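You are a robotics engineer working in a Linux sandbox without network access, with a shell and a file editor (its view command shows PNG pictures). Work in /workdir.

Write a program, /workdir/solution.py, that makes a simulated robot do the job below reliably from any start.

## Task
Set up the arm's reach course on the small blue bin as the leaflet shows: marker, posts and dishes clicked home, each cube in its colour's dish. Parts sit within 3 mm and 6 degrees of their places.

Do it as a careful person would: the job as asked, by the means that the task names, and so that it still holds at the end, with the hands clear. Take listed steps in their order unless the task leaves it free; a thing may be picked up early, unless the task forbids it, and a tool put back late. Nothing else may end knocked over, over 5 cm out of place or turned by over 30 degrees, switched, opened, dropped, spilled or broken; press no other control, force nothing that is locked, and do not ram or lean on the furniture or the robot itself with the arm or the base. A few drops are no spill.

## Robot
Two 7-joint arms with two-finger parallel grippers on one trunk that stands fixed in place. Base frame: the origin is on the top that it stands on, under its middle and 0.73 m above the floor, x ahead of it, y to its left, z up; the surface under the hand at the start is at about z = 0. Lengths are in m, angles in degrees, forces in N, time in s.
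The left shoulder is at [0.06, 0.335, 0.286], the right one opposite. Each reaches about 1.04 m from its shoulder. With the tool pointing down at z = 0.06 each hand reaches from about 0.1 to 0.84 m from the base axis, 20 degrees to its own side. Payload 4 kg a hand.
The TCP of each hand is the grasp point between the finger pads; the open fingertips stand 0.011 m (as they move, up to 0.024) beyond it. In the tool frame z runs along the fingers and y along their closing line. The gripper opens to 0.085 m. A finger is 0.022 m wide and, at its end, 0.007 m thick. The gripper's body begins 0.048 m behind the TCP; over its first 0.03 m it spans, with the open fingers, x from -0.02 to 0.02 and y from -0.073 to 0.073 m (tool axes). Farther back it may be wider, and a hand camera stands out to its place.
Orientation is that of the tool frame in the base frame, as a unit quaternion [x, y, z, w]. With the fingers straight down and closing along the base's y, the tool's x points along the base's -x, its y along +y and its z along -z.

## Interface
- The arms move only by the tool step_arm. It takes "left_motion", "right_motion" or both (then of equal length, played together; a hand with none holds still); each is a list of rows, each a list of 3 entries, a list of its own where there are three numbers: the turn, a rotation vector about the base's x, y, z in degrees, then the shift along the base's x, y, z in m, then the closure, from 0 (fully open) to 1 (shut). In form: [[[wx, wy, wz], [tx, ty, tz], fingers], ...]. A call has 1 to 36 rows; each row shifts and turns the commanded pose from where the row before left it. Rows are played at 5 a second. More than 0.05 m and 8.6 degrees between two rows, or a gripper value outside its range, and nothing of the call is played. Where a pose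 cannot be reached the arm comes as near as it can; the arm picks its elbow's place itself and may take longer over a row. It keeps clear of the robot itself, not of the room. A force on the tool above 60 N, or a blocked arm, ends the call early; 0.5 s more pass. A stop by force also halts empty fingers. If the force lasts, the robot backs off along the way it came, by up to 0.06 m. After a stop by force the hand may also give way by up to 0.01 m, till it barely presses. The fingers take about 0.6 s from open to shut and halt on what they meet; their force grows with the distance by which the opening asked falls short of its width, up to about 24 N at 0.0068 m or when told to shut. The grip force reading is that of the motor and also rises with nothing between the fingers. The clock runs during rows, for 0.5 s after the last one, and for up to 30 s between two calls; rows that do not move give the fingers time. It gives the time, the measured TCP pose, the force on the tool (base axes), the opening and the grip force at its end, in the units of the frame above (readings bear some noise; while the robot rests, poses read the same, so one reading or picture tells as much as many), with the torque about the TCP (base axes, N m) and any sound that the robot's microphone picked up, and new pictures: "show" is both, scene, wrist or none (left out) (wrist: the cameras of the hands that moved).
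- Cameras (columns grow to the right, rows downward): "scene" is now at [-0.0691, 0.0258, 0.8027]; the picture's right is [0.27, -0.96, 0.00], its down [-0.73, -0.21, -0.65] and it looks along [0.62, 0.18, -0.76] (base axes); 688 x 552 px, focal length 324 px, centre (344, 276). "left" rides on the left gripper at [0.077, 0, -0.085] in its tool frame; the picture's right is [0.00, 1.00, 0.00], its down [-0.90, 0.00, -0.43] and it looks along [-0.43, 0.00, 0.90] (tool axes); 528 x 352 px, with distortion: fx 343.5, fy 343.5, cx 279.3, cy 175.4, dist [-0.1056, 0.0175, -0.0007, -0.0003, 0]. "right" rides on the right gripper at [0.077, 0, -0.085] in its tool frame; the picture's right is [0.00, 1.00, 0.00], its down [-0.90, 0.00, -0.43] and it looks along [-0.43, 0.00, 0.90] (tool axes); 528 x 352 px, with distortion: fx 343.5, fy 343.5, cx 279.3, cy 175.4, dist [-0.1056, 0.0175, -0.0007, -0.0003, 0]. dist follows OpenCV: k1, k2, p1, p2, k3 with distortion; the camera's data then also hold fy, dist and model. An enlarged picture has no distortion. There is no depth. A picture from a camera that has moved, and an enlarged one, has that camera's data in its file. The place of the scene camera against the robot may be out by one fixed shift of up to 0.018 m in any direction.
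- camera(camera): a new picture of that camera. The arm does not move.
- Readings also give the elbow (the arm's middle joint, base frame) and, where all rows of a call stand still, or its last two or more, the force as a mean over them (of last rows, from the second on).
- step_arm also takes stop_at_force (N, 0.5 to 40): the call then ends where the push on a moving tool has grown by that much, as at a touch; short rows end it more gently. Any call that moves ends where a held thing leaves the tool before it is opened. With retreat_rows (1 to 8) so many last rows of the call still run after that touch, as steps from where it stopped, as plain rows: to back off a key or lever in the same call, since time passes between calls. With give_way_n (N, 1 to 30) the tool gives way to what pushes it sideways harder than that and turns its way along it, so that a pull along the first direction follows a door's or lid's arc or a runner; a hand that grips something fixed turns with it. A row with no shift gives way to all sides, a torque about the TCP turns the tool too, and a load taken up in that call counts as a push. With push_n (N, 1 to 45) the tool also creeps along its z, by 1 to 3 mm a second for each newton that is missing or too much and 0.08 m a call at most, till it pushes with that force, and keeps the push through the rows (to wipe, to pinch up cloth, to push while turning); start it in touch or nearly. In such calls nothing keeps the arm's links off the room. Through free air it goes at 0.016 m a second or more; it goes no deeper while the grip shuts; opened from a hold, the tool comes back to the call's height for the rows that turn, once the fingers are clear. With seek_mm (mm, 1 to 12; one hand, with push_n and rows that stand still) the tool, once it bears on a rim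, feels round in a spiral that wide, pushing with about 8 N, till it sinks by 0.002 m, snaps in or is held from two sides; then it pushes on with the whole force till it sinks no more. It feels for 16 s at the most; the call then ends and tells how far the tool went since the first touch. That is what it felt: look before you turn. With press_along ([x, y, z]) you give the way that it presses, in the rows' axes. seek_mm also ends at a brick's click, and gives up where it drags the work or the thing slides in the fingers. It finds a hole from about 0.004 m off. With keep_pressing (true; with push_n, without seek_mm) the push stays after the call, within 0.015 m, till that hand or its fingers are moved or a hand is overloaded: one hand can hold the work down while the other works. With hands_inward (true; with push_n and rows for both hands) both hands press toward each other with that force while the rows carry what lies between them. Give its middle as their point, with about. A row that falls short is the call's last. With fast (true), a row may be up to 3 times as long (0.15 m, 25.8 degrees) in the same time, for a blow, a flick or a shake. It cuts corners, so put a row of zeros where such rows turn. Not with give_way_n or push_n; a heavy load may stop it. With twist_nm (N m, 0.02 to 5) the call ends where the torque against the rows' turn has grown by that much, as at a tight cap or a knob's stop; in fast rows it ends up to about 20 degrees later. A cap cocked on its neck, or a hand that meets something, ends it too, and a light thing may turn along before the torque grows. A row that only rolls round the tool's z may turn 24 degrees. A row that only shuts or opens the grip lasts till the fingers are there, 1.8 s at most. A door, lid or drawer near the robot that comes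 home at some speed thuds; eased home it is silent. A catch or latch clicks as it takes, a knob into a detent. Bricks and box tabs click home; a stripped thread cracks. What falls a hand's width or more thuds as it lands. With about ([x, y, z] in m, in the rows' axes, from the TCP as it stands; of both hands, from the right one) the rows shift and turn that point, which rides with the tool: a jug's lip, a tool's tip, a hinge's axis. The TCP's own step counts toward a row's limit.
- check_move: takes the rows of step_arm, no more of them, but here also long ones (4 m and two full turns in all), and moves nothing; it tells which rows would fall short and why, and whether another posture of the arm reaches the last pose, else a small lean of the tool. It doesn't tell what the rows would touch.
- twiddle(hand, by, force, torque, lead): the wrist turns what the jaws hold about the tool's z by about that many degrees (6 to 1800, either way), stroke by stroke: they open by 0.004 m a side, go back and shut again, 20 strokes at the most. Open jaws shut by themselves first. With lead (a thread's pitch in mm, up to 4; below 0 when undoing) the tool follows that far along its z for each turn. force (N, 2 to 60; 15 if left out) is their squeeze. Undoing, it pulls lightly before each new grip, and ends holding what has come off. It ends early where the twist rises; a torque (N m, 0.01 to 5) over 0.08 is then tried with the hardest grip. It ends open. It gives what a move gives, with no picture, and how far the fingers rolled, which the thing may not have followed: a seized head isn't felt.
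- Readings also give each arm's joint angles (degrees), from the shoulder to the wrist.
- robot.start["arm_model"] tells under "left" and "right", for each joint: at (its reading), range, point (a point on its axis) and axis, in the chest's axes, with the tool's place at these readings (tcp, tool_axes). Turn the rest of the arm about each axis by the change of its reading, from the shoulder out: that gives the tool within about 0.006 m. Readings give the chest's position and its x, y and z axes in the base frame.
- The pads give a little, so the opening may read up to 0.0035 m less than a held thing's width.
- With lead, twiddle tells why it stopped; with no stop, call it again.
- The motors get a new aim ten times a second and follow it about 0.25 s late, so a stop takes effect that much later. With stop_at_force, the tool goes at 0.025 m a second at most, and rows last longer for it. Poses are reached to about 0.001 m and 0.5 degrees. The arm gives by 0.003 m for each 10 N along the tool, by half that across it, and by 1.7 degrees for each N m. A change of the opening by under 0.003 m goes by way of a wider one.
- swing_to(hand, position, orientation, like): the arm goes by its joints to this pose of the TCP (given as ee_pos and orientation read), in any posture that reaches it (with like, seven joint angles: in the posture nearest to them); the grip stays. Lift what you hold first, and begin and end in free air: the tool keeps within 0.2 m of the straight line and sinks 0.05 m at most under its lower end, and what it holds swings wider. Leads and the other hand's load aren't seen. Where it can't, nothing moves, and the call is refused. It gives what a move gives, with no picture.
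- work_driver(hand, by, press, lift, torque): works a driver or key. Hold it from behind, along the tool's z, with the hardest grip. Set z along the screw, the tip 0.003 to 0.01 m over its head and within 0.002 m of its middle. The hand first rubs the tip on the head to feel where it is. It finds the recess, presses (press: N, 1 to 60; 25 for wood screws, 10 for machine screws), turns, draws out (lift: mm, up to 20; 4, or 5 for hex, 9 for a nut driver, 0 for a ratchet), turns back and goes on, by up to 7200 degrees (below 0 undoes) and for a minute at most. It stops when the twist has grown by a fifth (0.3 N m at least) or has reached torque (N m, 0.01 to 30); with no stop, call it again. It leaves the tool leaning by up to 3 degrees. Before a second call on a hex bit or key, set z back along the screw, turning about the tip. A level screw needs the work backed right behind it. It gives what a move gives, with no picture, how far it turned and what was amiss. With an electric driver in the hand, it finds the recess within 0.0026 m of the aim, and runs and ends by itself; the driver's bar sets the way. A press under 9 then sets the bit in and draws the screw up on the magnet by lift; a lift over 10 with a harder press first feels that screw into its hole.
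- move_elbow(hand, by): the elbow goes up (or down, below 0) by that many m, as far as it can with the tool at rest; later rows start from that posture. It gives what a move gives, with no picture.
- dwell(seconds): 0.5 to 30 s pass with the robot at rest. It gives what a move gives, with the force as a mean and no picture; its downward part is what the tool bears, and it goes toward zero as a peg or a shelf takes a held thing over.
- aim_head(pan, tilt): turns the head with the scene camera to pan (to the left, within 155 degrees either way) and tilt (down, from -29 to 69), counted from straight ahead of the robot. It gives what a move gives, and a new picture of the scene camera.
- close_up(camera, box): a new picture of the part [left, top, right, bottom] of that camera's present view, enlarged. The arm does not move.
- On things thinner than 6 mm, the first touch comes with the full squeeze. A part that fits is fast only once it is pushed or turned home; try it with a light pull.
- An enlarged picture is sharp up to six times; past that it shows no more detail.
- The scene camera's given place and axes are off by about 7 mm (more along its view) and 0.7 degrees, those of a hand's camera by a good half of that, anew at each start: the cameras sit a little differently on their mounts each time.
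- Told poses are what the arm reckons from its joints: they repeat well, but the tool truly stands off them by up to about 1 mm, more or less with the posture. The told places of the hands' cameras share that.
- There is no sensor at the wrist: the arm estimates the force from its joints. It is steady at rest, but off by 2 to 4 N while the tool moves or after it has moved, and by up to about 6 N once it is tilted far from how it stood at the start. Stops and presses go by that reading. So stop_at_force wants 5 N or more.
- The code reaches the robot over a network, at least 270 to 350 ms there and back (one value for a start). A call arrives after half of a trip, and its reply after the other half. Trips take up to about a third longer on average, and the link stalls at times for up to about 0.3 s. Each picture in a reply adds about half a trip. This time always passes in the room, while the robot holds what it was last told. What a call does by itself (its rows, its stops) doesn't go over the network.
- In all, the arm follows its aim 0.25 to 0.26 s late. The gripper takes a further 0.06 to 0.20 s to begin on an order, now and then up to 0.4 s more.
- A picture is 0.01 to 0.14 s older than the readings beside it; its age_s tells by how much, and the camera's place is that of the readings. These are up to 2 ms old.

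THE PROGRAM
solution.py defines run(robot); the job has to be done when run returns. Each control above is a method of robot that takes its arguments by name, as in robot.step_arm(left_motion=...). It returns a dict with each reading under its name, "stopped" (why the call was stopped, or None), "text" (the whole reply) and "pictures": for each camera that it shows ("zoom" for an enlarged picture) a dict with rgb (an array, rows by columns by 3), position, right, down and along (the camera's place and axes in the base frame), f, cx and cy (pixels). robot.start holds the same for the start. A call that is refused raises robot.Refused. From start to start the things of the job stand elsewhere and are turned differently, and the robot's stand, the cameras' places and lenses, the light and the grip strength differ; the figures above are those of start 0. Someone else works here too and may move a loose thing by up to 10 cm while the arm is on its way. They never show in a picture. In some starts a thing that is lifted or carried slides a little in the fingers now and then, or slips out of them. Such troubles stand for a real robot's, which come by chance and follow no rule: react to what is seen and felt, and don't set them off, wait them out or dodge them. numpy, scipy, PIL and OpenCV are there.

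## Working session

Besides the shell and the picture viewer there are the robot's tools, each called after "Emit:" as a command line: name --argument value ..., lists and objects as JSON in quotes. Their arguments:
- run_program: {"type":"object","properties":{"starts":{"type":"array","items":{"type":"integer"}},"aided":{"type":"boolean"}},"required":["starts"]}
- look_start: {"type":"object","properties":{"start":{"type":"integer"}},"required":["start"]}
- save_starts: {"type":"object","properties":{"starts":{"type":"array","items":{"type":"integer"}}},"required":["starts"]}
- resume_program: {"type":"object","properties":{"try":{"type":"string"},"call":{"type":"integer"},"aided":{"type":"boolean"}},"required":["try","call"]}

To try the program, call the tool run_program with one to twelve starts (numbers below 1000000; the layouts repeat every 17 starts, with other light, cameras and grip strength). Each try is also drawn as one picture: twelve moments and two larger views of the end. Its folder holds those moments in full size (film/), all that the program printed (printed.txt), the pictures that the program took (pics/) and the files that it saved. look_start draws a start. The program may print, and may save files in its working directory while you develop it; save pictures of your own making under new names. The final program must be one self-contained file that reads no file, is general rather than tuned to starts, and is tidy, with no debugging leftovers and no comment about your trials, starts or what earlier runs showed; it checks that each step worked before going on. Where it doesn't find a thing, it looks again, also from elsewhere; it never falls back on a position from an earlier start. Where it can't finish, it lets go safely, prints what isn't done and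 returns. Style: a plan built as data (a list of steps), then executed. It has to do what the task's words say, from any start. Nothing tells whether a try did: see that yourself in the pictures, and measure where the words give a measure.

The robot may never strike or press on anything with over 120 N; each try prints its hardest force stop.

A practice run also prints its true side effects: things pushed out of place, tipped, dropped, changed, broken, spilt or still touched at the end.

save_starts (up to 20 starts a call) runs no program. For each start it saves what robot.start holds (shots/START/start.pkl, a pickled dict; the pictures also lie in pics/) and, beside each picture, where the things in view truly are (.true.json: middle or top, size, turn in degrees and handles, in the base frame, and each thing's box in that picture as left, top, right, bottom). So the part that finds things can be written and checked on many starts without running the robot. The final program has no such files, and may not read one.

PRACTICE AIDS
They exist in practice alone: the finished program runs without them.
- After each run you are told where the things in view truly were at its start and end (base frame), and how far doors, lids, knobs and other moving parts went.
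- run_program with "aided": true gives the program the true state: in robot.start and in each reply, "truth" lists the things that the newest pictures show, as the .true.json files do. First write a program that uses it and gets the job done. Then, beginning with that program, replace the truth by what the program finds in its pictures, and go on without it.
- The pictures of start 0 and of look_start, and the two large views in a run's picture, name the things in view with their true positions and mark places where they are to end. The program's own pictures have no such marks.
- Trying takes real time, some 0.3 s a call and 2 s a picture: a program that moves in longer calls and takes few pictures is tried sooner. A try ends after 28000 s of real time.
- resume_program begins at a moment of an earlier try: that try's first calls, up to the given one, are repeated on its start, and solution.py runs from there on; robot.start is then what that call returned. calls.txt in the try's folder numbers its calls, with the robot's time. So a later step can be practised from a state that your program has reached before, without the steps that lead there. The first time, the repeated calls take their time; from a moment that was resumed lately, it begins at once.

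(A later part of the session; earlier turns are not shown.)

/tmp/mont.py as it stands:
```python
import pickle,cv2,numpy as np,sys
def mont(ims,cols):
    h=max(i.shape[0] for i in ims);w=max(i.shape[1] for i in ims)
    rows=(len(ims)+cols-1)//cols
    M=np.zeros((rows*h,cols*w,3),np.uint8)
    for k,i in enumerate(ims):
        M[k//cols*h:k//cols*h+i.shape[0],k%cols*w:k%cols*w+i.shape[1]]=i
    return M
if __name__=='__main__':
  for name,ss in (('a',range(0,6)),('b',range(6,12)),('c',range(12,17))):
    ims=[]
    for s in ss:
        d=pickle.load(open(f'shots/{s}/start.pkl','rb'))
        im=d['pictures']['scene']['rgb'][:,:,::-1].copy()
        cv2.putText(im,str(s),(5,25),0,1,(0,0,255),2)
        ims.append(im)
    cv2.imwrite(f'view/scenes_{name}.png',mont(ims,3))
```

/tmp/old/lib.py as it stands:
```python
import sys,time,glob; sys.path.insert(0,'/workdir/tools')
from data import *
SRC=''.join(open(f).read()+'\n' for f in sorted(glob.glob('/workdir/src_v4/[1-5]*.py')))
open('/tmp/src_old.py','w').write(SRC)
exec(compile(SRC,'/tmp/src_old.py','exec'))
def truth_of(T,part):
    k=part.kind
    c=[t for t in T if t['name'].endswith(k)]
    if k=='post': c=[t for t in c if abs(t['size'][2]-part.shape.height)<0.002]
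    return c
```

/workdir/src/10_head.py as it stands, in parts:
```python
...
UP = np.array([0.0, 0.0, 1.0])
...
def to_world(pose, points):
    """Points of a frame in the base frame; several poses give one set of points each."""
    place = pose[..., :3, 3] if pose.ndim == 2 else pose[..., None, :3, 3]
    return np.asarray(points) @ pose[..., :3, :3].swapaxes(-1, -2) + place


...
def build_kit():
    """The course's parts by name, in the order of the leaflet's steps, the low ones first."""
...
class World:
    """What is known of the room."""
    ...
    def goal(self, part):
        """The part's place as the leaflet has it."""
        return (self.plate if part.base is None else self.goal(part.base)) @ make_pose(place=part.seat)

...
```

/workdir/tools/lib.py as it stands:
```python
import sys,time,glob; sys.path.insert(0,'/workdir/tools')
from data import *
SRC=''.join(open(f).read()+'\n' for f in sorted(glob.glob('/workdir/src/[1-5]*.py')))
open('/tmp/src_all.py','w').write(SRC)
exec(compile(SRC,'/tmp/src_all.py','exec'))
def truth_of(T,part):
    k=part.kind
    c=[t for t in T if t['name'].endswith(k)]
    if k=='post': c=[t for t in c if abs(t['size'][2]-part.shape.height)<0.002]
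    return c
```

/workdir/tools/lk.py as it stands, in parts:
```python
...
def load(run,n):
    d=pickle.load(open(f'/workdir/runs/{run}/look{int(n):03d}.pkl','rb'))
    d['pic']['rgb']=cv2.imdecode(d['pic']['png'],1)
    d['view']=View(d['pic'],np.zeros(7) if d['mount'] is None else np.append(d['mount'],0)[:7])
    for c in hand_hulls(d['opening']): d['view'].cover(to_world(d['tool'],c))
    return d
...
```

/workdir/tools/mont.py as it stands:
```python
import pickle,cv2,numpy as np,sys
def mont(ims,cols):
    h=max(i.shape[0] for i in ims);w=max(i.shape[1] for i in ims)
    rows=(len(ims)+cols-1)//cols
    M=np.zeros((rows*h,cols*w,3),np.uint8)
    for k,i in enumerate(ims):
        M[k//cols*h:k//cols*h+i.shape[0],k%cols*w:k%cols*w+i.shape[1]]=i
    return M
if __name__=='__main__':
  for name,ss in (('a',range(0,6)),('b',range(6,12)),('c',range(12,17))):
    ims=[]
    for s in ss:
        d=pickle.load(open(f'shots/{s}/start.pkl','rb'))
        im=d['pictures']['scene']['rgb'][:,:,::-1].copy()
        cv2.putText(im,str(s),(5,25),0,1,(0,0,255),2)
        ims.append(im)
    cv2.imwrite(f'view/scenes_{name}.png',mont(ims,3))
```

View /workdir/view/a.png

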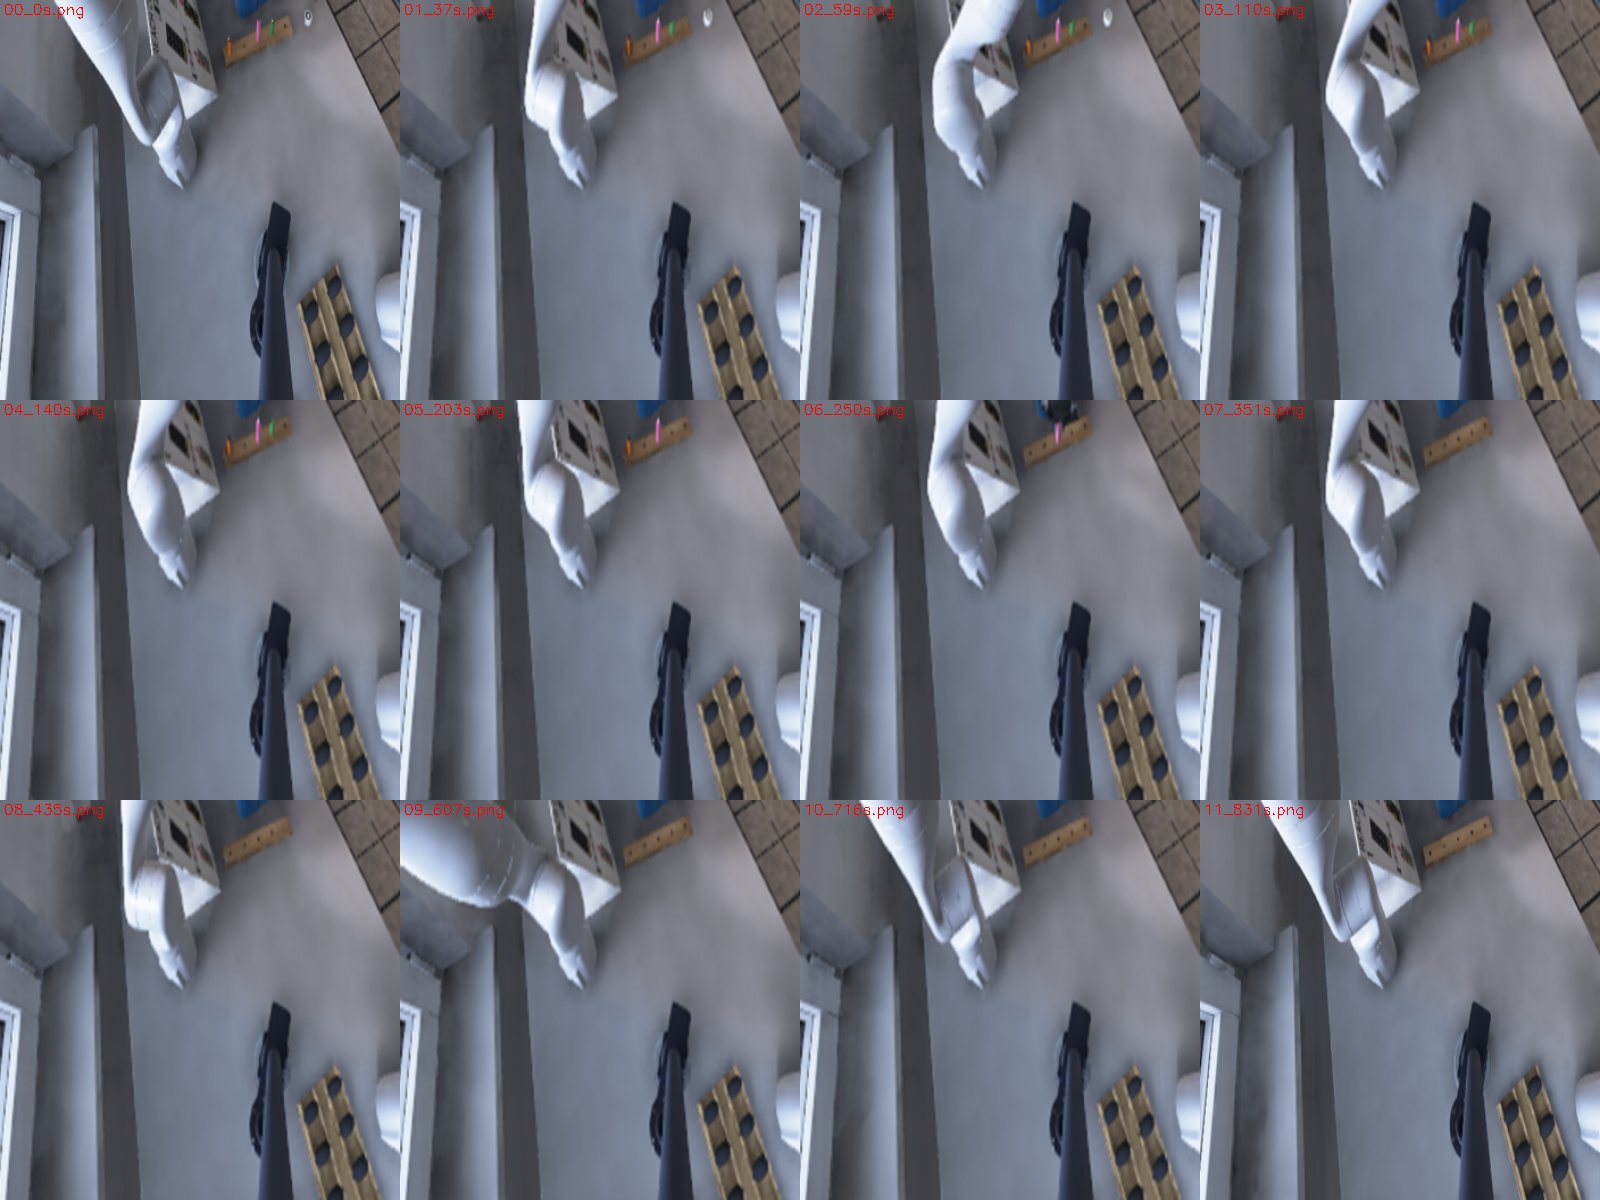

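```bash
cd /workdir; cat tools/endt.py; cat > tools/offs.py <<'EOF'
"""offs.py < lines 'start: cubes(4 x y z yaw) marker(x y z) posts/dishes(8 x y z)': offsets against a plate fitted to marker and posts"""
import sys,numpy as np
H=np.array([(1,-2),(-1,-1),(1,0),(-1,1),(0,2)])*[45,46.]
for l in sys.stdin:
    if ':' not in l: continue
    s,v=l.split(':'); v=np.array(v.split(),float)
    C=v[:16].reshape(4,4); M=v[16:19]; PD=v[19:].reshape(4,2,3)
    P=np.vstack([M[:2],PD[:,0,:2]]); a,b=H-H.mean(0),P-P.mean(0)
    th=np.arctan2((a[:,0]*b[:,1]-a[:,1]*b[:,0]).sum(),(a*b).sum()); R=np.array([[np.cos(th),-np.sin(th)],[np.sin(th),np.cos(th)]])
    G=a@R.T+P.mean(0); z=np.arange(4)
    peg=np.linalg.norm(np.c_[P-G,np.r_[M[2]-136,PD[:,0,2]-146-7*z]],axis=1)
    dish=np.linalg.norm(np.c_[PD[:,1,:2]-G[1:],PD[:,1,2]-173-14*z],axis=1)
    cube=np.linalg.norm(np.c_[C[:,:2]-G[1:],C[:,2]-194.5-14*z],axis=1)
    print(s,'plate yaw %.1f'%np.degrees(th),'worst mm: pegs %.1f dishes %.1f cubes %.1f'%(peg.max(),dish.max(),cube.max()),'cube turn %.1f'%np.abs((C[:,3]-np.degrees(th)+45)%90-45).max())
EOF
python3 tools/offs.py <<'EOF'
205: 591 160 194 -43 620 257 209 -133 525 225 223 47 523 289 237 -134 686 193 136 591 161 146 591 160 173 620 257 153 621 257 187 525 225 160 525 225 201 523 289 167 523 289 215
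209: 590 160 194 -44 621 257 209 -135 525 226 223 136 524 290 236 45 686 193 136 591 161 146 591 161 173 621 257 153 621 257 187 525 226 160 525 225 201 524 290 167 524 290 215
214: 522 234 195 -135 551 329 209 135 457 298 223 45 454 364 237 -45 617 265 136 521 234 146 521 234 173 552 330 153 552 330 187 456 299 160 456 298 201 455 363 167 455 363 215
218: 590 162 194 -135 621 258 209 135 525 228 222 -135 523 291 236 45 686 194 136 590 162 146 590 162 173 621 258 153 622 258 187 525 227 160 525 227 201 524 292 167 524 292 215
217: 588 165 194 -136 619 261 208 -136 523 231 222 134 523 293 236 44 685 196 136 589 164 146 589 164 173 620 260 153 620 260 187 524 229 160 524 229 201 523 293 167 523 293 215
220: 519 234 194 136 551 330 209 46 455 298 223 -44 453 362 237 -135 615 265 136 519 234 146 519 234 173 550 330 153 550 330 187 454 298 160 454 298 201 453 363 167 453 363 215
204: 590 165 195 46 622 261 209 45 525 229 223 -134 525 294 237 136 686 196 136 591 164 146 591 164 173 621 260 153 622 260 187 525 229 160 525 229 201 524 293 167 524 293 215
211: 519 237 194 -134 551 332 209 136 455 302 223 -44 455 366 237 45 616 268 137 520 236 146 520 236 173 551 332 153 551 332 187 455 301 160 454 301 201 454 365 167 455 365 215
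212: 591 165 194 135 620 259 209 -134 524 228 223 44 521 292 237 -135 685 195 136 589 163 146 589 163 173 620 260 153 621 260 187 524 228 160 524 228 201 523 292 167 523 292 215
215: 590 164 194 -135 620 261 209 45 524 229 223 135 524 292 237 135 686 195 136 590 163 146 590 163 173 621 260 153 621 260 187 525 228 160 525 228 201 524 292 167 524 292 215
206: 590 164 194 -135 621 260 209 -45 524 229 222 -135 523 293 237 45 686 196 136 590 164 146 590 164 173 621 261 153 621 260 187 525 229 160 525 229 201 524 294 167 524 294 215
EOF
```

```text
"""endt.py RUN : true offsets at the end, in the frame that the pegged parts give"""
import sys; sys.path.insert(0,'/workdir/tools')
from lib import *
def frame(T,W):
    ps=[p for p in W.parts.values() if p.pegged]; a=[];b=[]
    for p in ps:
        c=[t for t in truth_of(T,p) if t['centre'][2]>0.13]
        if c: a.append(p.seat[:2]); b.append(c[0]['centre'][:2])
    if len(a)<3: return None
    a,b=np.array(a),np.array(b); A=a-a.mean(0);B=b-b.mean(0)
    yaw=np.arctan2((A[:,0]*B[:,1]-A[:,1]*B[:,0]).sum(),(A*B).sum()); R=turn('z',yaw)[:2,:2]
    return level_pose(*(b.mean(0)-R@a.mean(0)),PLATE_TOP,yaw)
def judge(T):
    W=World(build_kit()); W.plate=frame(T,W)
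    if W.plate is None: return None
    out=[]
    for p in W.parts.values():
        g=to_world(W.goal(p),[0,0,p.shape.height/2]); c=[t for t in T if t['name'].endswith(p.kind)]
        if not c: out.append((p.name,999,0,0)); continue
        t=min(c,key=lambda t:np.linalg.norm(g-t['centre']))
        out.append((p.name,1000*np.linalg.norm((g-t['centre'])[:2]),t.get('tilt',0),abs((t.get('yaw',0)-np.degrees(yaw_of(W.plate))+45)%90-45) if p.kind=='cube' else 0))
    return out,W
def line(out): return ' '.join('%s%s:%.1f/%d%s'%(o[0][0],o[0].split()[1][0].upper(),o[1],o[2],'/%d'%o[3] if 'cube' in o[0] else '') for o in out)
if __name__=='__main__':
  for r in sys.argv[1:]:
    for d in sorted(glob.glob(f'/workdir/runs/{r}_*')):
        for f in sorted(glob.glob(d+'/look*.pkl'))[::-1][:6]:
            T=pickle.load(open(f,'rb'))['truth']
            if T and sum(t['name'].endswith('cube') and t['centre'][2]>0.15 for t in T)>=4 and judge(T):
                o,W=judge(T); pl=[t for t in T if t['name']=='peg plate']; lid=[t for t in T if t['name']=='small bin lid']
                print(d[14:],line(o),[(t['name'][-5:],(1000*to_local(W.plate,t['centre'])).round(1).tolist(),t['tilt']) for t in pl+lid]); break
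205 plate yaw 45.8 worst mm: pegs 0.5 dishes 0.8 cubes 0.9 cube turn 1.2
209 plate yaw 45.4 worst mm: pegs 0.5 dishes 0.7 cubes 1.3 cube turn 0.6
214 plate yaw 45.1 worst mm: pegs 0.2 dishes 0.9 cubes 1.5 cube turn 0.1
218 plate yaw 45.1 worst mm: pegs 0.5 dishes 1.2 cubes 1.2 cube turn 0.1
217 plate yaw 45.2 worst mm: pegs 0.5 dishes 0.4 cubes 2.4 cube turn 1.2
220 plate yaw 45.2 worst mm: pegs 0.5 dishes 0.5 cubes 1.4 cube turn 0.8
204 plate yaw 45.4 worst mm: pegs 0.5 dishes 1.1 cubes 1.5 cube turn 0.6
211 plate yaw 45.2 worst mm: pegs 1.1 dishes 1.1 cubes 1.6 cube turn 0.8
212 plate yaw 45.3 worst mm: pegs 0.4 dishes 1.2 cubes 2.5 cube turn 1.3
215 plate yaw 45.3 worst mm: pegs 0.4 dishes 0.4 cubes 1.7 cube turn 0.3
206 plate yaw 45.2 worst mm: pegs 0.5 dishes 0.7 cubes 1.3 cube turn 0.2
```

```bash
cd /workdir; OMP_NUM_THREADS=1 python3 tools/endt.py 009 010 011 012 013 014 015 017 2>&1 | cut -c1-330; grep -h -A22 "== put in the yellow cube" runs/015_start36/log.txt | cut -c1-200
```

```text
009_start12 sM:0.5/0 yP:0.2/0 gP:0.3/0 oP:0.7/1 pP:0.4/1 yD:0.2/0 gD:0.3/2 oD:1.4/3 pD:63.9/3 yC:2.2/13/0 gC:6.0/12/0 oC:2.4/9/0 pC:64.0/9/0 [('plate', [-0.1, -3.0, -8.0], 0), ('n lid', [-0.1, -0.1, -14.0], 0)]
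009_start2 sM:0.7/0 yP:0.7/0 gP:1.0/1 oP:0.8/1 pP:1.0/2 yD:1.2/1 gD:0.9/1 oD:1.8/2 pD:3.0/2 yC:1.0/1/0 gC:3.1/1/0 oC:4.1/2/1 pC:4.4/2/0 [('plate', [0.7, -2.7, -8.0], 0), ('n lid', [0.0, 0.8, -14.0], 0)]
011_start0 sM:0.7/0 yP:0.3/0 gP:0.2/0 oP:0.2/0 pP:0.2/0 yD:0.8/0 gD:0.2/0 oD:0.2/1 pD:0.8/0 yC:0.8/0/0 gC:0.8/0/0 oC:1.3/1/0 pC:0.2/0/0 [('plate', [0.3, -3.4, -8.0], 0), ('n lid', [0.3, -0.6, -14.0], 0)]
011_start35 sM:0.3/0 yP:0.3/0 gP:0.1/0 oP:0.5/0 pP:0.5/0 yD:0.3/0 gD:0.1/1 oD:0.5/0 pD:0.5/0 yC:0.8/0/0 gC:2.3/1/0 oC:0.8/0/0 pC:1.0/0/0 [('plate', [-0.2, -3.5, -8.0], 0), ('n lid', [1.3, 0.7, -14.0], 0)]
011_start44 sM:0.5/0 yP:0.3/1 gP:0.2/1 oP:0.6/1 pP:0.2/1 yD:1.0/0 gD:0.8/1 oD:1.6/1 pD:0.8/0 yC:2.0/0/0 gC:1.4/1/0 oC:0.9/1/1 pC:2.1/0/1 [('plate', [0.4, -2.7, -9.0], 0), ('n lid', [1.0, -6.2, -14.0], 0)]
013_start42 sM:0.2/0 yP:0.4/0 gP:0.1/0 oP:0.5/0 pP:0.2/0 yD:0.4/1 gD:0.1/1 oD:0.5/0 pD:1.1/0 yC:0.7/1/0 gC:0.9/1/0 oC:1.3/0/0 pC:0.9/0/0 [('plate', [0.6, -3.4, -8.0], 0), ('n lid', [0.6, -0.6, -14.0], 0)]
013_start54 sM:0.4/0 yP:0.1/0 gP:0.5/0 oP:0.2/0 pP:0.4/0 yD:0.1/0 gD:0.5/0 oD:0.8/0 pD:0.4/0 yC:1.1/0/0 gC:1.8/0/1 oC:2.7/0/0 pC:1.0/0/0 [('plate', [-0.4, -2.6, -8.0], 0), ('n lid', [-1.4, -0.6, -14.0], 0)]
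014_start33 sM:0.2/0 yP:0.5/0 gP:0.3/1 oP:0.3/1 pP:0.4/1 yD:0.5/0 gD:0.3/0 oD:0.3/0 pD:0.4/1 yC:0.5/0/0 gC:1.2/0/1 oC:0.3/0/0 pC:1.1/1/0 [('plate', [-0.0, -2.5, -8.0], 0), ('n lid', [-0.0, -1.1, -14.0], 0)]
014_start41 sM:0.2/0 yP:0.3/0 gP:0.5/1 oP:0.4/0 pP:0.5/0 yD:0.3/0 gD:0.5/0 oD:0.4/0 pD:0.6/0 yC:1.4/0/0 gC:0.7/0/0 oC:0.7/0/0 pC:0.6/0/0 [('plate', [0.3, -2.5, -8.0], 0), ('n lid', [0.3, 0.3, -14.0], 0)]
014_start48 sM:0.5/0 yP:0.5/0 gP:0.4/1 oP:0.3/0 pP:0.1/1 yD:0.5/0 gD:0.4/1 oD:0.3/0 pD:0.1/0 yC:0.5/0/0 gC:1.1/1/0 oC:1.3/0/0 pC:0.9/0/0 [('plate', [-0.6, -2.8, -8.0], 0), ('n lid', [2.3, -0.0, -14.0], 0)]
014_start71 sM:0.6/0 yP:0.4/0 gP:0.4/0 oP:0.6/1 pP:0.1/0 yD:0.4/0 gD:0.9/1 oD:0.6/0 pD:1.0/2 yC:0.4/0/0 gC:1.9/1/0 oC:1.7/0/0 pC:1.0/2/0 [('plate', [-0.2, -3.0, -8.0], 0), ('n lid', [-2.2, 1.0, -14.0], 0)]
015_start38 sM:0.2/0 yP:0.3/0 gP:0.2/0 oP:0.3/1 pP:0.4/0 yD:0.3/0 gD:0.8/0 oD:0.8/0 pD:0.4/0 yC:0.3/0/0 gC:1.3/0/0 oC:1.0/0/0 pC:0.4/0/0 [('plate', [0.2, -3.1, -8.0], 0), ('n lid', [-0.4, 0.4, -14.0], 0)]
017_start50 sM:0.2/0 yP:0.4/1 gP:0.3/1 oP:0.3/0 pP:0.2/0 yD:0.4/0 gD:0.3/0 oD:0.8/0 pD:0.9/0 yC:1.7/0/0 gC:2.4/0/0 oC:1.1/0/0 pC:0.8/0/0 [('plate', [-0.1, -3.4, -8.0], 0), ('n lid', [-1.4, -0.5, -14.0], 0)]
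1242.2 == put in the yellow cube #521 cpu100
1242.2  move yellow cube left lean30 cost1.4 spare16  cpu100
1249.2   look177 #524
1249.2    LOST yellow cube score1.00
1249.2    aim REPLAN s0.00 nopose moved None
1254.6   look178 #526
1260.3   look179 #528
1268.0   look180 #530
1271.1   look181 #532
1276.1   look182 #534
1281.1   look183 #536
1286.4   look184 #538
1295.5   look185 #540
1305.1   look186 #542
1310.5   look187 #544
1320.2   look188 #547
1325.5   look189 #549
1330.1   look190 #551
1344.1   look191 #554
1349.5   look192 #556
1356.7   look193 #558
1363.2   look194 #560
1375.1   look195 #563
--
2203.4 == put in the yellow cube #864 cpu292
2203.4  move yellow cube left lean40 cost7.8 spare16 SIDE [0.84 0.35 0.04] tilt 2->0 propped cpu292
2214.3   look311 #868
2214.3    aim REPLAN s0.58 at[0.858, 0.667, 0.031] err[110.4, 220.7, 14.6] tilt9.9/0 dyaw43 moved [-9.7, -7.7, -9.1]
2214.3  move yellow cube left lean30 cost6.9 spare16 SIDE [0.84 0.35 0.04] tilt 10->0 propped cpu294
2218.9   look312 #871
2218.9    aim ok s0.58 at[0.858, 0.667, 0.03] err[110.3, 221.4, 14.1] tilt6.8/0 dyaw42 moved [-0.1, 0.7, -0.5]
2223.6    #872 step_arm {'stop_at_force': 8} stopped in row 6 (left hand): the force on the tool changed by as much as was asked; the c heard None [] F [-0.9, 0.7, -0.5] w 0.0468
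2223.6 !! SETBACK the hand was stopped on its way
2227.1  move yellow cube left lean-30 cost10.6 spare16 SIDE [0.63 0.52 0.04] tilt 7->0 propped cpu295
2240.1   look313 #878
2240.1    aim ok s0.58 at[0.856, 0.67, 0.027] err[108.2, 224.4, 10.8] tilt8.2/0 dyaw42 moved [-2.1, 3.0, -3.3]
2245.0    #879 step_arm {'stop_at_force': 8} stopped in row 5 (left hand): the force on the tool changed by as much as was asked; the c heard None [] F [-0.2, -0.3, -0.5] w 0.0468
2245.0 !! SETBACK the hand was stopped on its way
2248.5 == put in the pink cube #881 cpu296
2248.5  move pink cube left lean10 cost0.8 spare16  cpu296
2258.2   look314 #885
2258.2    aim ok s1.00 at[0.749, 0.444, 0.016] err[0.6, -1.5, -0.5] tilt0.0/0 dyaw-0 moved [-0.2, -0.8, 0.0]
2262.8   look315 #887
2262.8    aim ok s1.00 at[0.749, 0.445, 0.016] err[0.7, -1.5, -0.5] tilt0.0/0 dyaw-1 moved [0.1, 0.1, 0.0]
2266.5    closed 0.0308 29.8 [0.9, -0.5, -0.6]
2266.5   look316 #890
2266.5    noted [0.94] [0.4, 0.0, 0.0] true-est(part axes)[0.3, -1.7, 0.5] tilt0.0/0
```

```bash
cd /workdir; cat > tools/t_cubeerr.py <<'EOF'
"""true offsets of placed cubes in the axes of the hand that placed them"""
import sys,re; sys.path.insert(0,'/workdir/tools')
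from lk import *
for r in sys.argv[1:]:
  for d in sorted(glob.glob(f'/workdir/runs/{r}_*')):
    fs=sorted(glob.glob(d+'/look*.pkl')); L=[pickle.load(open(f,'rb')) for f in fs]
    for l in L: l['pic']=None
    for k in range(1,len(L)-1):
        a,b=L[k],L[k+1]
        if not(a['held'] and 'cube' in a['held'] and not b['held'] and a['truth'] and b['truth'] and a['tool'][2,3]>0.17): continue
        W=World(build_kit()); W.plate=b['plate']; p=W.parts[a['held']]; g=to_world(W.goal(p),p.shape.middle)
        near=lambda T,kind,m: min([t for t in T if t['name'].endswith(kind)] or [dict(centre=[9,9,9])],key=lambda t:np.linalg.norm(m-t['centre']))['centre']
        c=np.array(near(b['truth'],'cube',g))
        if np.linalg.norm(c-g)>0.006: continue
        ax=np.array([np.cross(a['tool'][:3,1],UP),a['tool'][:3,1]])
        f=lambda v:'%5.1f %5.1f'%tuple(1000*ax@v)
        est=to_world(a['tool']@a['grip'],p.shape.middle); ch=np.array(near(a['truth'],'cube',est))
        post=np.array(near(b['truth'],'post',g-0.06*UP)); dish=np.array(near(b['truth'],'dish',g-0.02*UP))
        seen=L[min(k+2,len(L)-1)]['parts'][p.name][0]
        lean=np.degrees(np.arctan2(a['grip'][0,2],-a['grip'][2,2]))
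        print(d[14:].ljust(13),k+1,p.name[:1],'lean%4.0f'%lean,'cube-post',f(c-post),'| cube-dish',f(c-dish),'| post-goal',f(post-g),'| inhand true-est',f(ch-est),'gripy %4.1f'%(1000*a['grip'][1,3]),'| seen-true',f(to_world(seen,p.shape.middle)-c) if seen is not None else '','w%.1f'%(1000*a['opening']))
EOF
OMP_NUM_THREADS=1 python3 tools/t_cubeerr.py 011 013 014 015 017 2>&1
```

```text
011_start0    72 y lean  30 cube-post  -0.7   0.8 | cube-dish   0.0   0.0 | post-goal  -0.1  -1.1 | inhand true-est  -0.5   0.9 gripy -0.4 | seen-true   1.0   0.1 w30.8
011_start0    78 g lean  -0 cube-post  -0.7  -0.9 | cube-dish  -0.7  -0.8 | post-goal  -0.2  -0.4 | inhand true-est  -0.2  -1.3 gripy  0.6 | seen-true   0.7   1.1 w30.8
011_start0    85 o lean  30 cube-post   0.0   1.5 | cube-dish   0.0   1.4 | post-goal   0.4  -1.1 | inhand true-est  -0.1  -0.3 gripy  0.2 | seen-true  -0.7   0.8 w30.8
011_start0    91 p lean  20 cube-post   0.0   0.2 | cube-dish   0.7   0.7 | post-goal   0.3  -1.0 | inhand true-est   0.2  -1.3 gripy  0.7 | seen-true  -0.0   1.1 w30.8
011_start35   104 y lean  40 cube-post  -0.7  -0.5 | cube-dish  -0.7  -0.6 | post-goal   0.3   0.4 | inhand true-est  -0.8   0.3 gripy  0.1 | seen-true   0.6  -0.8 w30.8
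011_start35   110 g lean  -0 cube-post   0.7  -1.9 | cube-dish   0.7  -2.1 | post-goal  -0.8   0.4 | inhand true-est  -0.5  -0.0 gripy  0.3 | seen-true   0.3  -0.1 w30.8
011_start35   116 o lean   0 cube-post  -0.7   1.1 | cube-dish  -0.7   0.9 | post-goal  -0.3  -0.1 | inhand true-est  -0.6   0.1 gripy -0.5 | seen-true   1.1  -1.3 w30.8
011_start35   122 p lean  -0 cube-post   1.4  -0.2 | cube-dish   1.4  -0.1 | post-goal  -1.5   0.8 | inhand true-est   0.4   1.3 gripy -0.7 | seen-true   0.3  -0.7 w30.8
011_start44   81 y lean  10 cube-post  -1.4  -1.7 | cube-dish  -0.7  -0.8 | post-goal  -0.4   1.8 | inhand true-est  -1.0   0.9 gripy -0.7 | seen-true   0.2  -0.0 w30.8
011_start44   87 g lean   0 cube-post  -1.4  -0.5 | cube-dish   0.0  -0.2 | post-goal  -0.7   0.8 | inhand true-est  -2.1   0.6 gripy -0.6 | seen-true   1.8   0.3 w30.8
011_start44   94 o lean  10 cube-post  -2.9  -1.2 | cube-dish  -2.1  -0.6 | post-goal   0.0   0.3 | inhand true-est  -0.8   1.2 gripy -0.2 | seen-true   0.6   0.5 w30.8
011_start44   99 o lean  10 cube-post  -0.7   0.6 | cube-dish   0.0   1.4 | post-goal  -0.1  -0.2 | inhand true-est  -0.1  -0.1 gripy  0.0 | seen-true  -0.3  -0.1 w31.2
011_start44   106 p lean   0 cube-post  -2.1  -0.8 | cube-dish  -1.4  -0.0 | post-goal   0.1   0.7 | inhand true-est  -2.1   0.0 gripy -0.7 | seen-true   0.9   0.5 w30.8
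013_start30   172 y lean -10 cube-post   0.7   0.7 | cube-dish   0.7   0.7 | post-goal  -0.3  -0.0 | inhand true-est   0.4   0.3 gripy  0.2 | seen-true   0.0  -0.8 w30.9
013_start42   77 y lean  30 cube-post  -0.7   0.2 | cube-dish  -0.7   0.5 | post-goal  -0.5   0.5 | inhand true-est  -1.0   0.2 gripy  0.3 | seen-true   1.3   0.3 w30.8
013_start42   83 g lean  -0 cube-post  -0.7   0.4 | cube-dish  -0.7   0.6 | post-goal  -0.8   0.4 | inhand true-est  -0.7   0.5 gripy -0.4 | seen-true   1.3   0.4 w31.2
013_start42   89 o lean  10 cube-post   0.0  -1.7 | cube-dish   0.0  -1.5 | post-goal  -0.9   0.5 | inhand true-est  -0.4  -0.5 gripy  0.5 | seen-true   0.6   0.8 w30.8
013_start42   95 p lean -20 cube-post   0.7  -0.9 | cube-dish   0.0  -1.5 | post-goal  -0.1   0.8 | inhand true-est   0.2   0.3 gripy -0.4 | seen-true  -0.8  -0.5 w30.8
013_start54   94 y lean -10 cube-post  -1.0   0.0 | cube-dish  -1.0   0.0 | post-goal   0.1  -1.4 | inhand true-est  -0.9  -2.2 gripy  1.6 | seen-true  -0.4   1.8 w30.8
013_start54   102 g lean  -0 cube-post  -3.0  -0.7 | cube-dish  -3.0  -0.8 | post-goal   0.7   0.5 | inhand true-est  -2.1  -0.9 gripy  0.8 | seen-true   0.3  -0.3 w30.8
013_start54   108 o lean -20 cube-post  -2.0  -1.5 | cube-dish  -2.0  -0.8 | post-goal   1.0  -0.7 | inhand true-est  -0.8  -1.8 gripy  1.3 | seen-true   1.1   1.1 w30.8
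013_start54   117 p lean  10 cube-post  -0.0  -1.3 | cube-dish  -0.0  -1.1 | post-goal  -0.4   0.1 | inhand true-est  -0.4  -0.1 gripy  0.6 | seen-true   0.8   0.5 w31.2
014_start33   69 y lean   0 cube-post   0.0  -0.3 | cube-dish   0.0  -0.1 | post-goal  -0.4   0.8 | inhand true-est  -0.6  -0.1 gripy  0.1 | seen-true   0.0   0.1 w31.0
014_start33   75 g lean   0 cube-post  -0.0  -1.6 | cube-dish  -0.0  -1.5 | post-goal  -0.2   0.8 | inhand true-est  -1.0  -0.6 gripy  0.1 | seen-true   0.3  -0.4 w31.3
014_start33   81 o lean  20 cube-post   0.0  -0.5 | cube-dish   0.0  -0.2 | post-goal  -1.0   0.6 | inhand true-est  -1.3   0.4 gripy  0.1 | seen-true   0.1  -0.2 w31.0
014_start33   87 p lean  10 cube-post  -0.0   0.8 | cube-dish  -0.0   1.2 | post-goal  -0.7   0.0 | inhand true-est   0.1   0.5 gripy  0.1 | seen-true   1.1  -0.0 w31.3
014_start41   79 y lean  20 cube-post  -0.0  -1.4 | cube-dish  -0.0  -1.4 | post-goal   1.1   0.8 | inhand true-est   1.0   0.6 gripy  0.2 | seen-true  -0.7   0.4 w30.8
014_start41   85 g lean  -0 cube-post   0.7  -0.7 | cube-dish   0.7  -0.7 | post-goal  -0.0   0.6 | inhand true-est   1.3  -0.1 gripy  0.2 | seen-true  -0.9  -0.0 w31.2
014_start41   91 o lean  -0 cube-post   0.7  -0.8 | cube-dish   0.7  -0.7 | post-goal   0.1   0.5 | inhand true-est   0.5  -0.2 gripy  0.2 | seen-true  -1.1  -0.4 w30.8
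014_start41   97 p lean -20 cube-post   0.7   0.6 | cube-dish   0.0  -0.0 | post-goal   0.1  -1.0 | inhand true-est   2.2  -0.5 gripy  0.1 | seen-true   0.8   0.1 w30.8
014_start48   106 y lean   0 cube-post   0.0   0.2 | cube-dish   0.0   0.1 | post-goal  -0.3  -1.4 | inhand true-est   0.1  -2.0 gripy  0.8 | seen-true  -0.2   1.7 w31.2
014_start48   113 g lean -10 cube-post   1.4   1.4 | cube-dish   1.4   1.4 | post-goal  -1.1  -0.7 | inhand true-est   0.2  -0.2 gripy  0.9 | seen-true   0.2   0.6 w30.7
014_start48   118 g lean  10 cube-post  -0.0  -1.5 | cube-dish  -0.0  -1.5 | post-goal   0.9   0.6 | inhand true-est   2.4  -1.2 gripy  0.9 | seen-true  -2.2  -0.4 w31.2
014_start48   124 o lean  20 cube-post   0.7  -0.8 | cube-dish   0.7  -0.7 | post-goal   2.0   0.3 | inhand true-est   2.0  -1.3 gripy  0.8 | seen-true  -1.9  -0.4 w30.7
014_start48   130 p lean -10 cube-post   0.7  -0.7 | cube-dish   0.7  -0.7 | post-goal   0.0  -1.4 | inhand true-est   0.6  -1.7 gripy  0.7 | seen-true  -0.9   1.6 w30.7
014_start71   76 y lean -10 cube-post   0.0   0.0 | cube-dish   0.0   0.0 | post-goal  -0.9  -1.1 | inhand true-est  -0.4   0.1 gripy  0.1 | seen-true   0.5   1.0 w31.0
014_start71   88 g lean -10 cube-post   1.0  -1.5 | cube-dish   1.0  -1.2 | post-goal  -0.1   2.0 | inhand true-est   1.5  -0.1 gripy -0.1 | seen-true   0.3  -1.5 w31.0
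014_start71   93 g lean   0 cube-post   1.0   2.2 | cube-dish   1.0   1.1 | post-goal   0.1  -1.8 | inhand true-est   1.1   0.6 gripy -0.1 | seen-true  -1.0   1.2 w31.3
014_start71   99 o lean  10 cube-post   2.0  -0.4 | cube-dish   2.0  -0.1 | post-goal  -0.9   1.3 | inhand true-est   2.0   0.1 gripy -0.1 | seen-true  -0.3  -0.6 w31.0
014_start71   110 p lean  10 cube-post   1.0  -0.3 | cube-dish   0.0  -0.1 | post-goal   0.4  -0.6 | inhand true-est   0.7  -0.2 gripy -0.0 | seen-true  -0.3   1.4 w31.0
015_start36   294 g lean   0 cube-post   0.7  -0.5 | cube-dish   0.7  -0.6 | post-goal   0.6   0.4 | inhand true-est   1.8  -1.0 gripy  0.6 | seen-true  -1.8  -1.2 w30.8
015_start36   300 o lean  20 cube-post   0.0  -0.0 | cube-dish   0.0  -0.0 | post-goal   0.3  -1.2 | inhand true-est   1.3  -1.3 gripy  0.8 | seen-true  -1.9   1.2 w30.8
015_start36   318 p lean  10 cube-post  -0.7  -1.0 | cube-dish  -0.7  -0.8 | post-goal   1.3  -0.7 | inhand true-est   1.0  -0.6 gripy  0.8 | seen-true  -0.3   1.1 w30.8
015_start39   107 o lean  20 cube-post   1.4   0.3 | cube-dish   1.4   0.1 | post-goal  -1.0  -0.9 | inhand true-est   0.2  -0.3 gripy  0.5 | seen-true  -0.3  -0.6 w31.2
015_start39   113 p lean  20 cube-post   0.7  -1.2 | cube-dish   1.4  -1.6 | post-goal  -0.2  -0.1 | inhand true-est   0.1  -0.3 gripy  0.5 | seen-true  -0.4   0.4 w30.8
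015_start43   88 y lean   0 cube-post  -0.7  -0.8 | cube-dish  -0.7  -0.8 | post-goal   0.5   0.3 | inhand true-est  -0.4  -0.2 gripy  0.4 | seen-true   0.2   0.4 w31.4
015_start43   94 g lean   0 cube-post   0.0   0.3 | cube-dish   0.0   0.1 | post-goal  -0.3  -1.2 | inhand true-est  -0.4  -0.5 gripy  0.5 | seen-true   0.1   0.9 w31.4
015_start43   100 o lean  20 cube-post   0.7  -0.7 | cube-dish   0.7  -0.7 | post-goal  -0.2  -0.1 | inhand true-est   0.2  -0.8 gripy  0.4 | seen-true  -0.0   0.6 w30.7
017_start50   114 y lean  -0 cube-post  -1.4  -0.2 | cube-dish  -1.4  -0.1 | post-goal  -0.4  -0.6 | inhand true-est  -0.4  -1.2 gripy  0.9 | seen-true   0.6   0.5 w31.3
017_start50   124 g lean  -0 cube-post  -2.1  -0.8 | cube-dish  -2.1  -0.7 | post-goal   0.3  -1.0 | inhand true-est  -1.2  -1.3 gripy  1.0 | seen-true   0.6   0.8 w31.3
017_start50   130 o lean  20 cube-post  -1.4   0.0 | cube-dish  -0.7   0.7 | post-goal   0.8  -1.2 | inhand true-est  -0.8  -1.4 gripy  1.0 | seen-true  -0.9   0.6 w31.3
017_start50   136 p lean  10 cube-post  -0.7  -1.5 | cube-dish  -1.4  -0.2 | post-goal   0.8   0.4 | inhand true-est  -0.3  -1.1 gripy  1.0 | seen-true   0.9   0.9 w30.7
017_start56   134 y lean  20 cube-post  -0.7   0.9 | cube-dish  -0.7   0.8 | post-goal   1.0  -0.8 | inhand true-est   1.6  -0.0 gripy  0.4 | seen-true  -0.5  -0.2 w31.1
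017_start56   140 g lean   0 cube-post   0.0  -0.4 | cube-dish   0.0  -0.1 | post-goal   0.3  -0.0 | inhand true-est   0.8  -0.3 gripy  0.4 | seen-true  -0.7   0.3 w30.8
017_start56   146 o lean -10 cube-post   0.7   0.6 | cube-dish   0.7   0.7 | post-goal   0.5  -0.4 | inhand true-est   0.9  -0.3 gripy  0.5 | seen-true  -0.7   0.0 w31.1
017_start57   97 y lean  -0 cube-post  -0.0   1.1 | cube-dish  -0.0   1.3 | post-goal  -1.8   0.1 | inhand true-est  -1.6   0.4 gripy -0.3 | seen-true   0.6  -0.6 w30.7
017_start57   107 g lean  10 cube-post  -1.4  -1.6 | cube-dish  -1.4  -1.5 | post-goal  -0.4   2.0 | inhand true-est  -1.1   0.2 gripy -0.4 | seen-true   0.6  -1.2 w31.4
017_start57   113 o lean  10 cube-post   2.1  -0.7 | cube-dish   2.1  -0.7 | post-goal  -0.8   1.5 | inhand true-est  -0.0   0.7 gripy -0.5 | seen-true  -0.5  -1.3 w31.4
017_start60   263 y lean  30 cube-post  -0.7  -0.8 | cube-dish   0.0  -0.0 | post-goal  -0.5   0.8 | inhand true-est  -0.6   0.2 gripy  0.7 | seen-true   0.7  -0.4 w31.3
017_start60   269 o lean  20 cube-post   0.7  -0.4 | cube-dish   0.7  -0.6 | post-goal  -0.5  -0.4 | inhand true-est  -0.4  -0.1 gripy  0.7 | seen-true   0.4  -0.4 w31.3
017_start60   275 p lean   0 cube-post   0.7   0.4 | cube-dish   0.7   0.6 | post-goal  -1.4   0.3 | inhand true-est  -0.1  -0.1 gripy  0.6 | seen-true   0.7  -0.4 w31.3
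```

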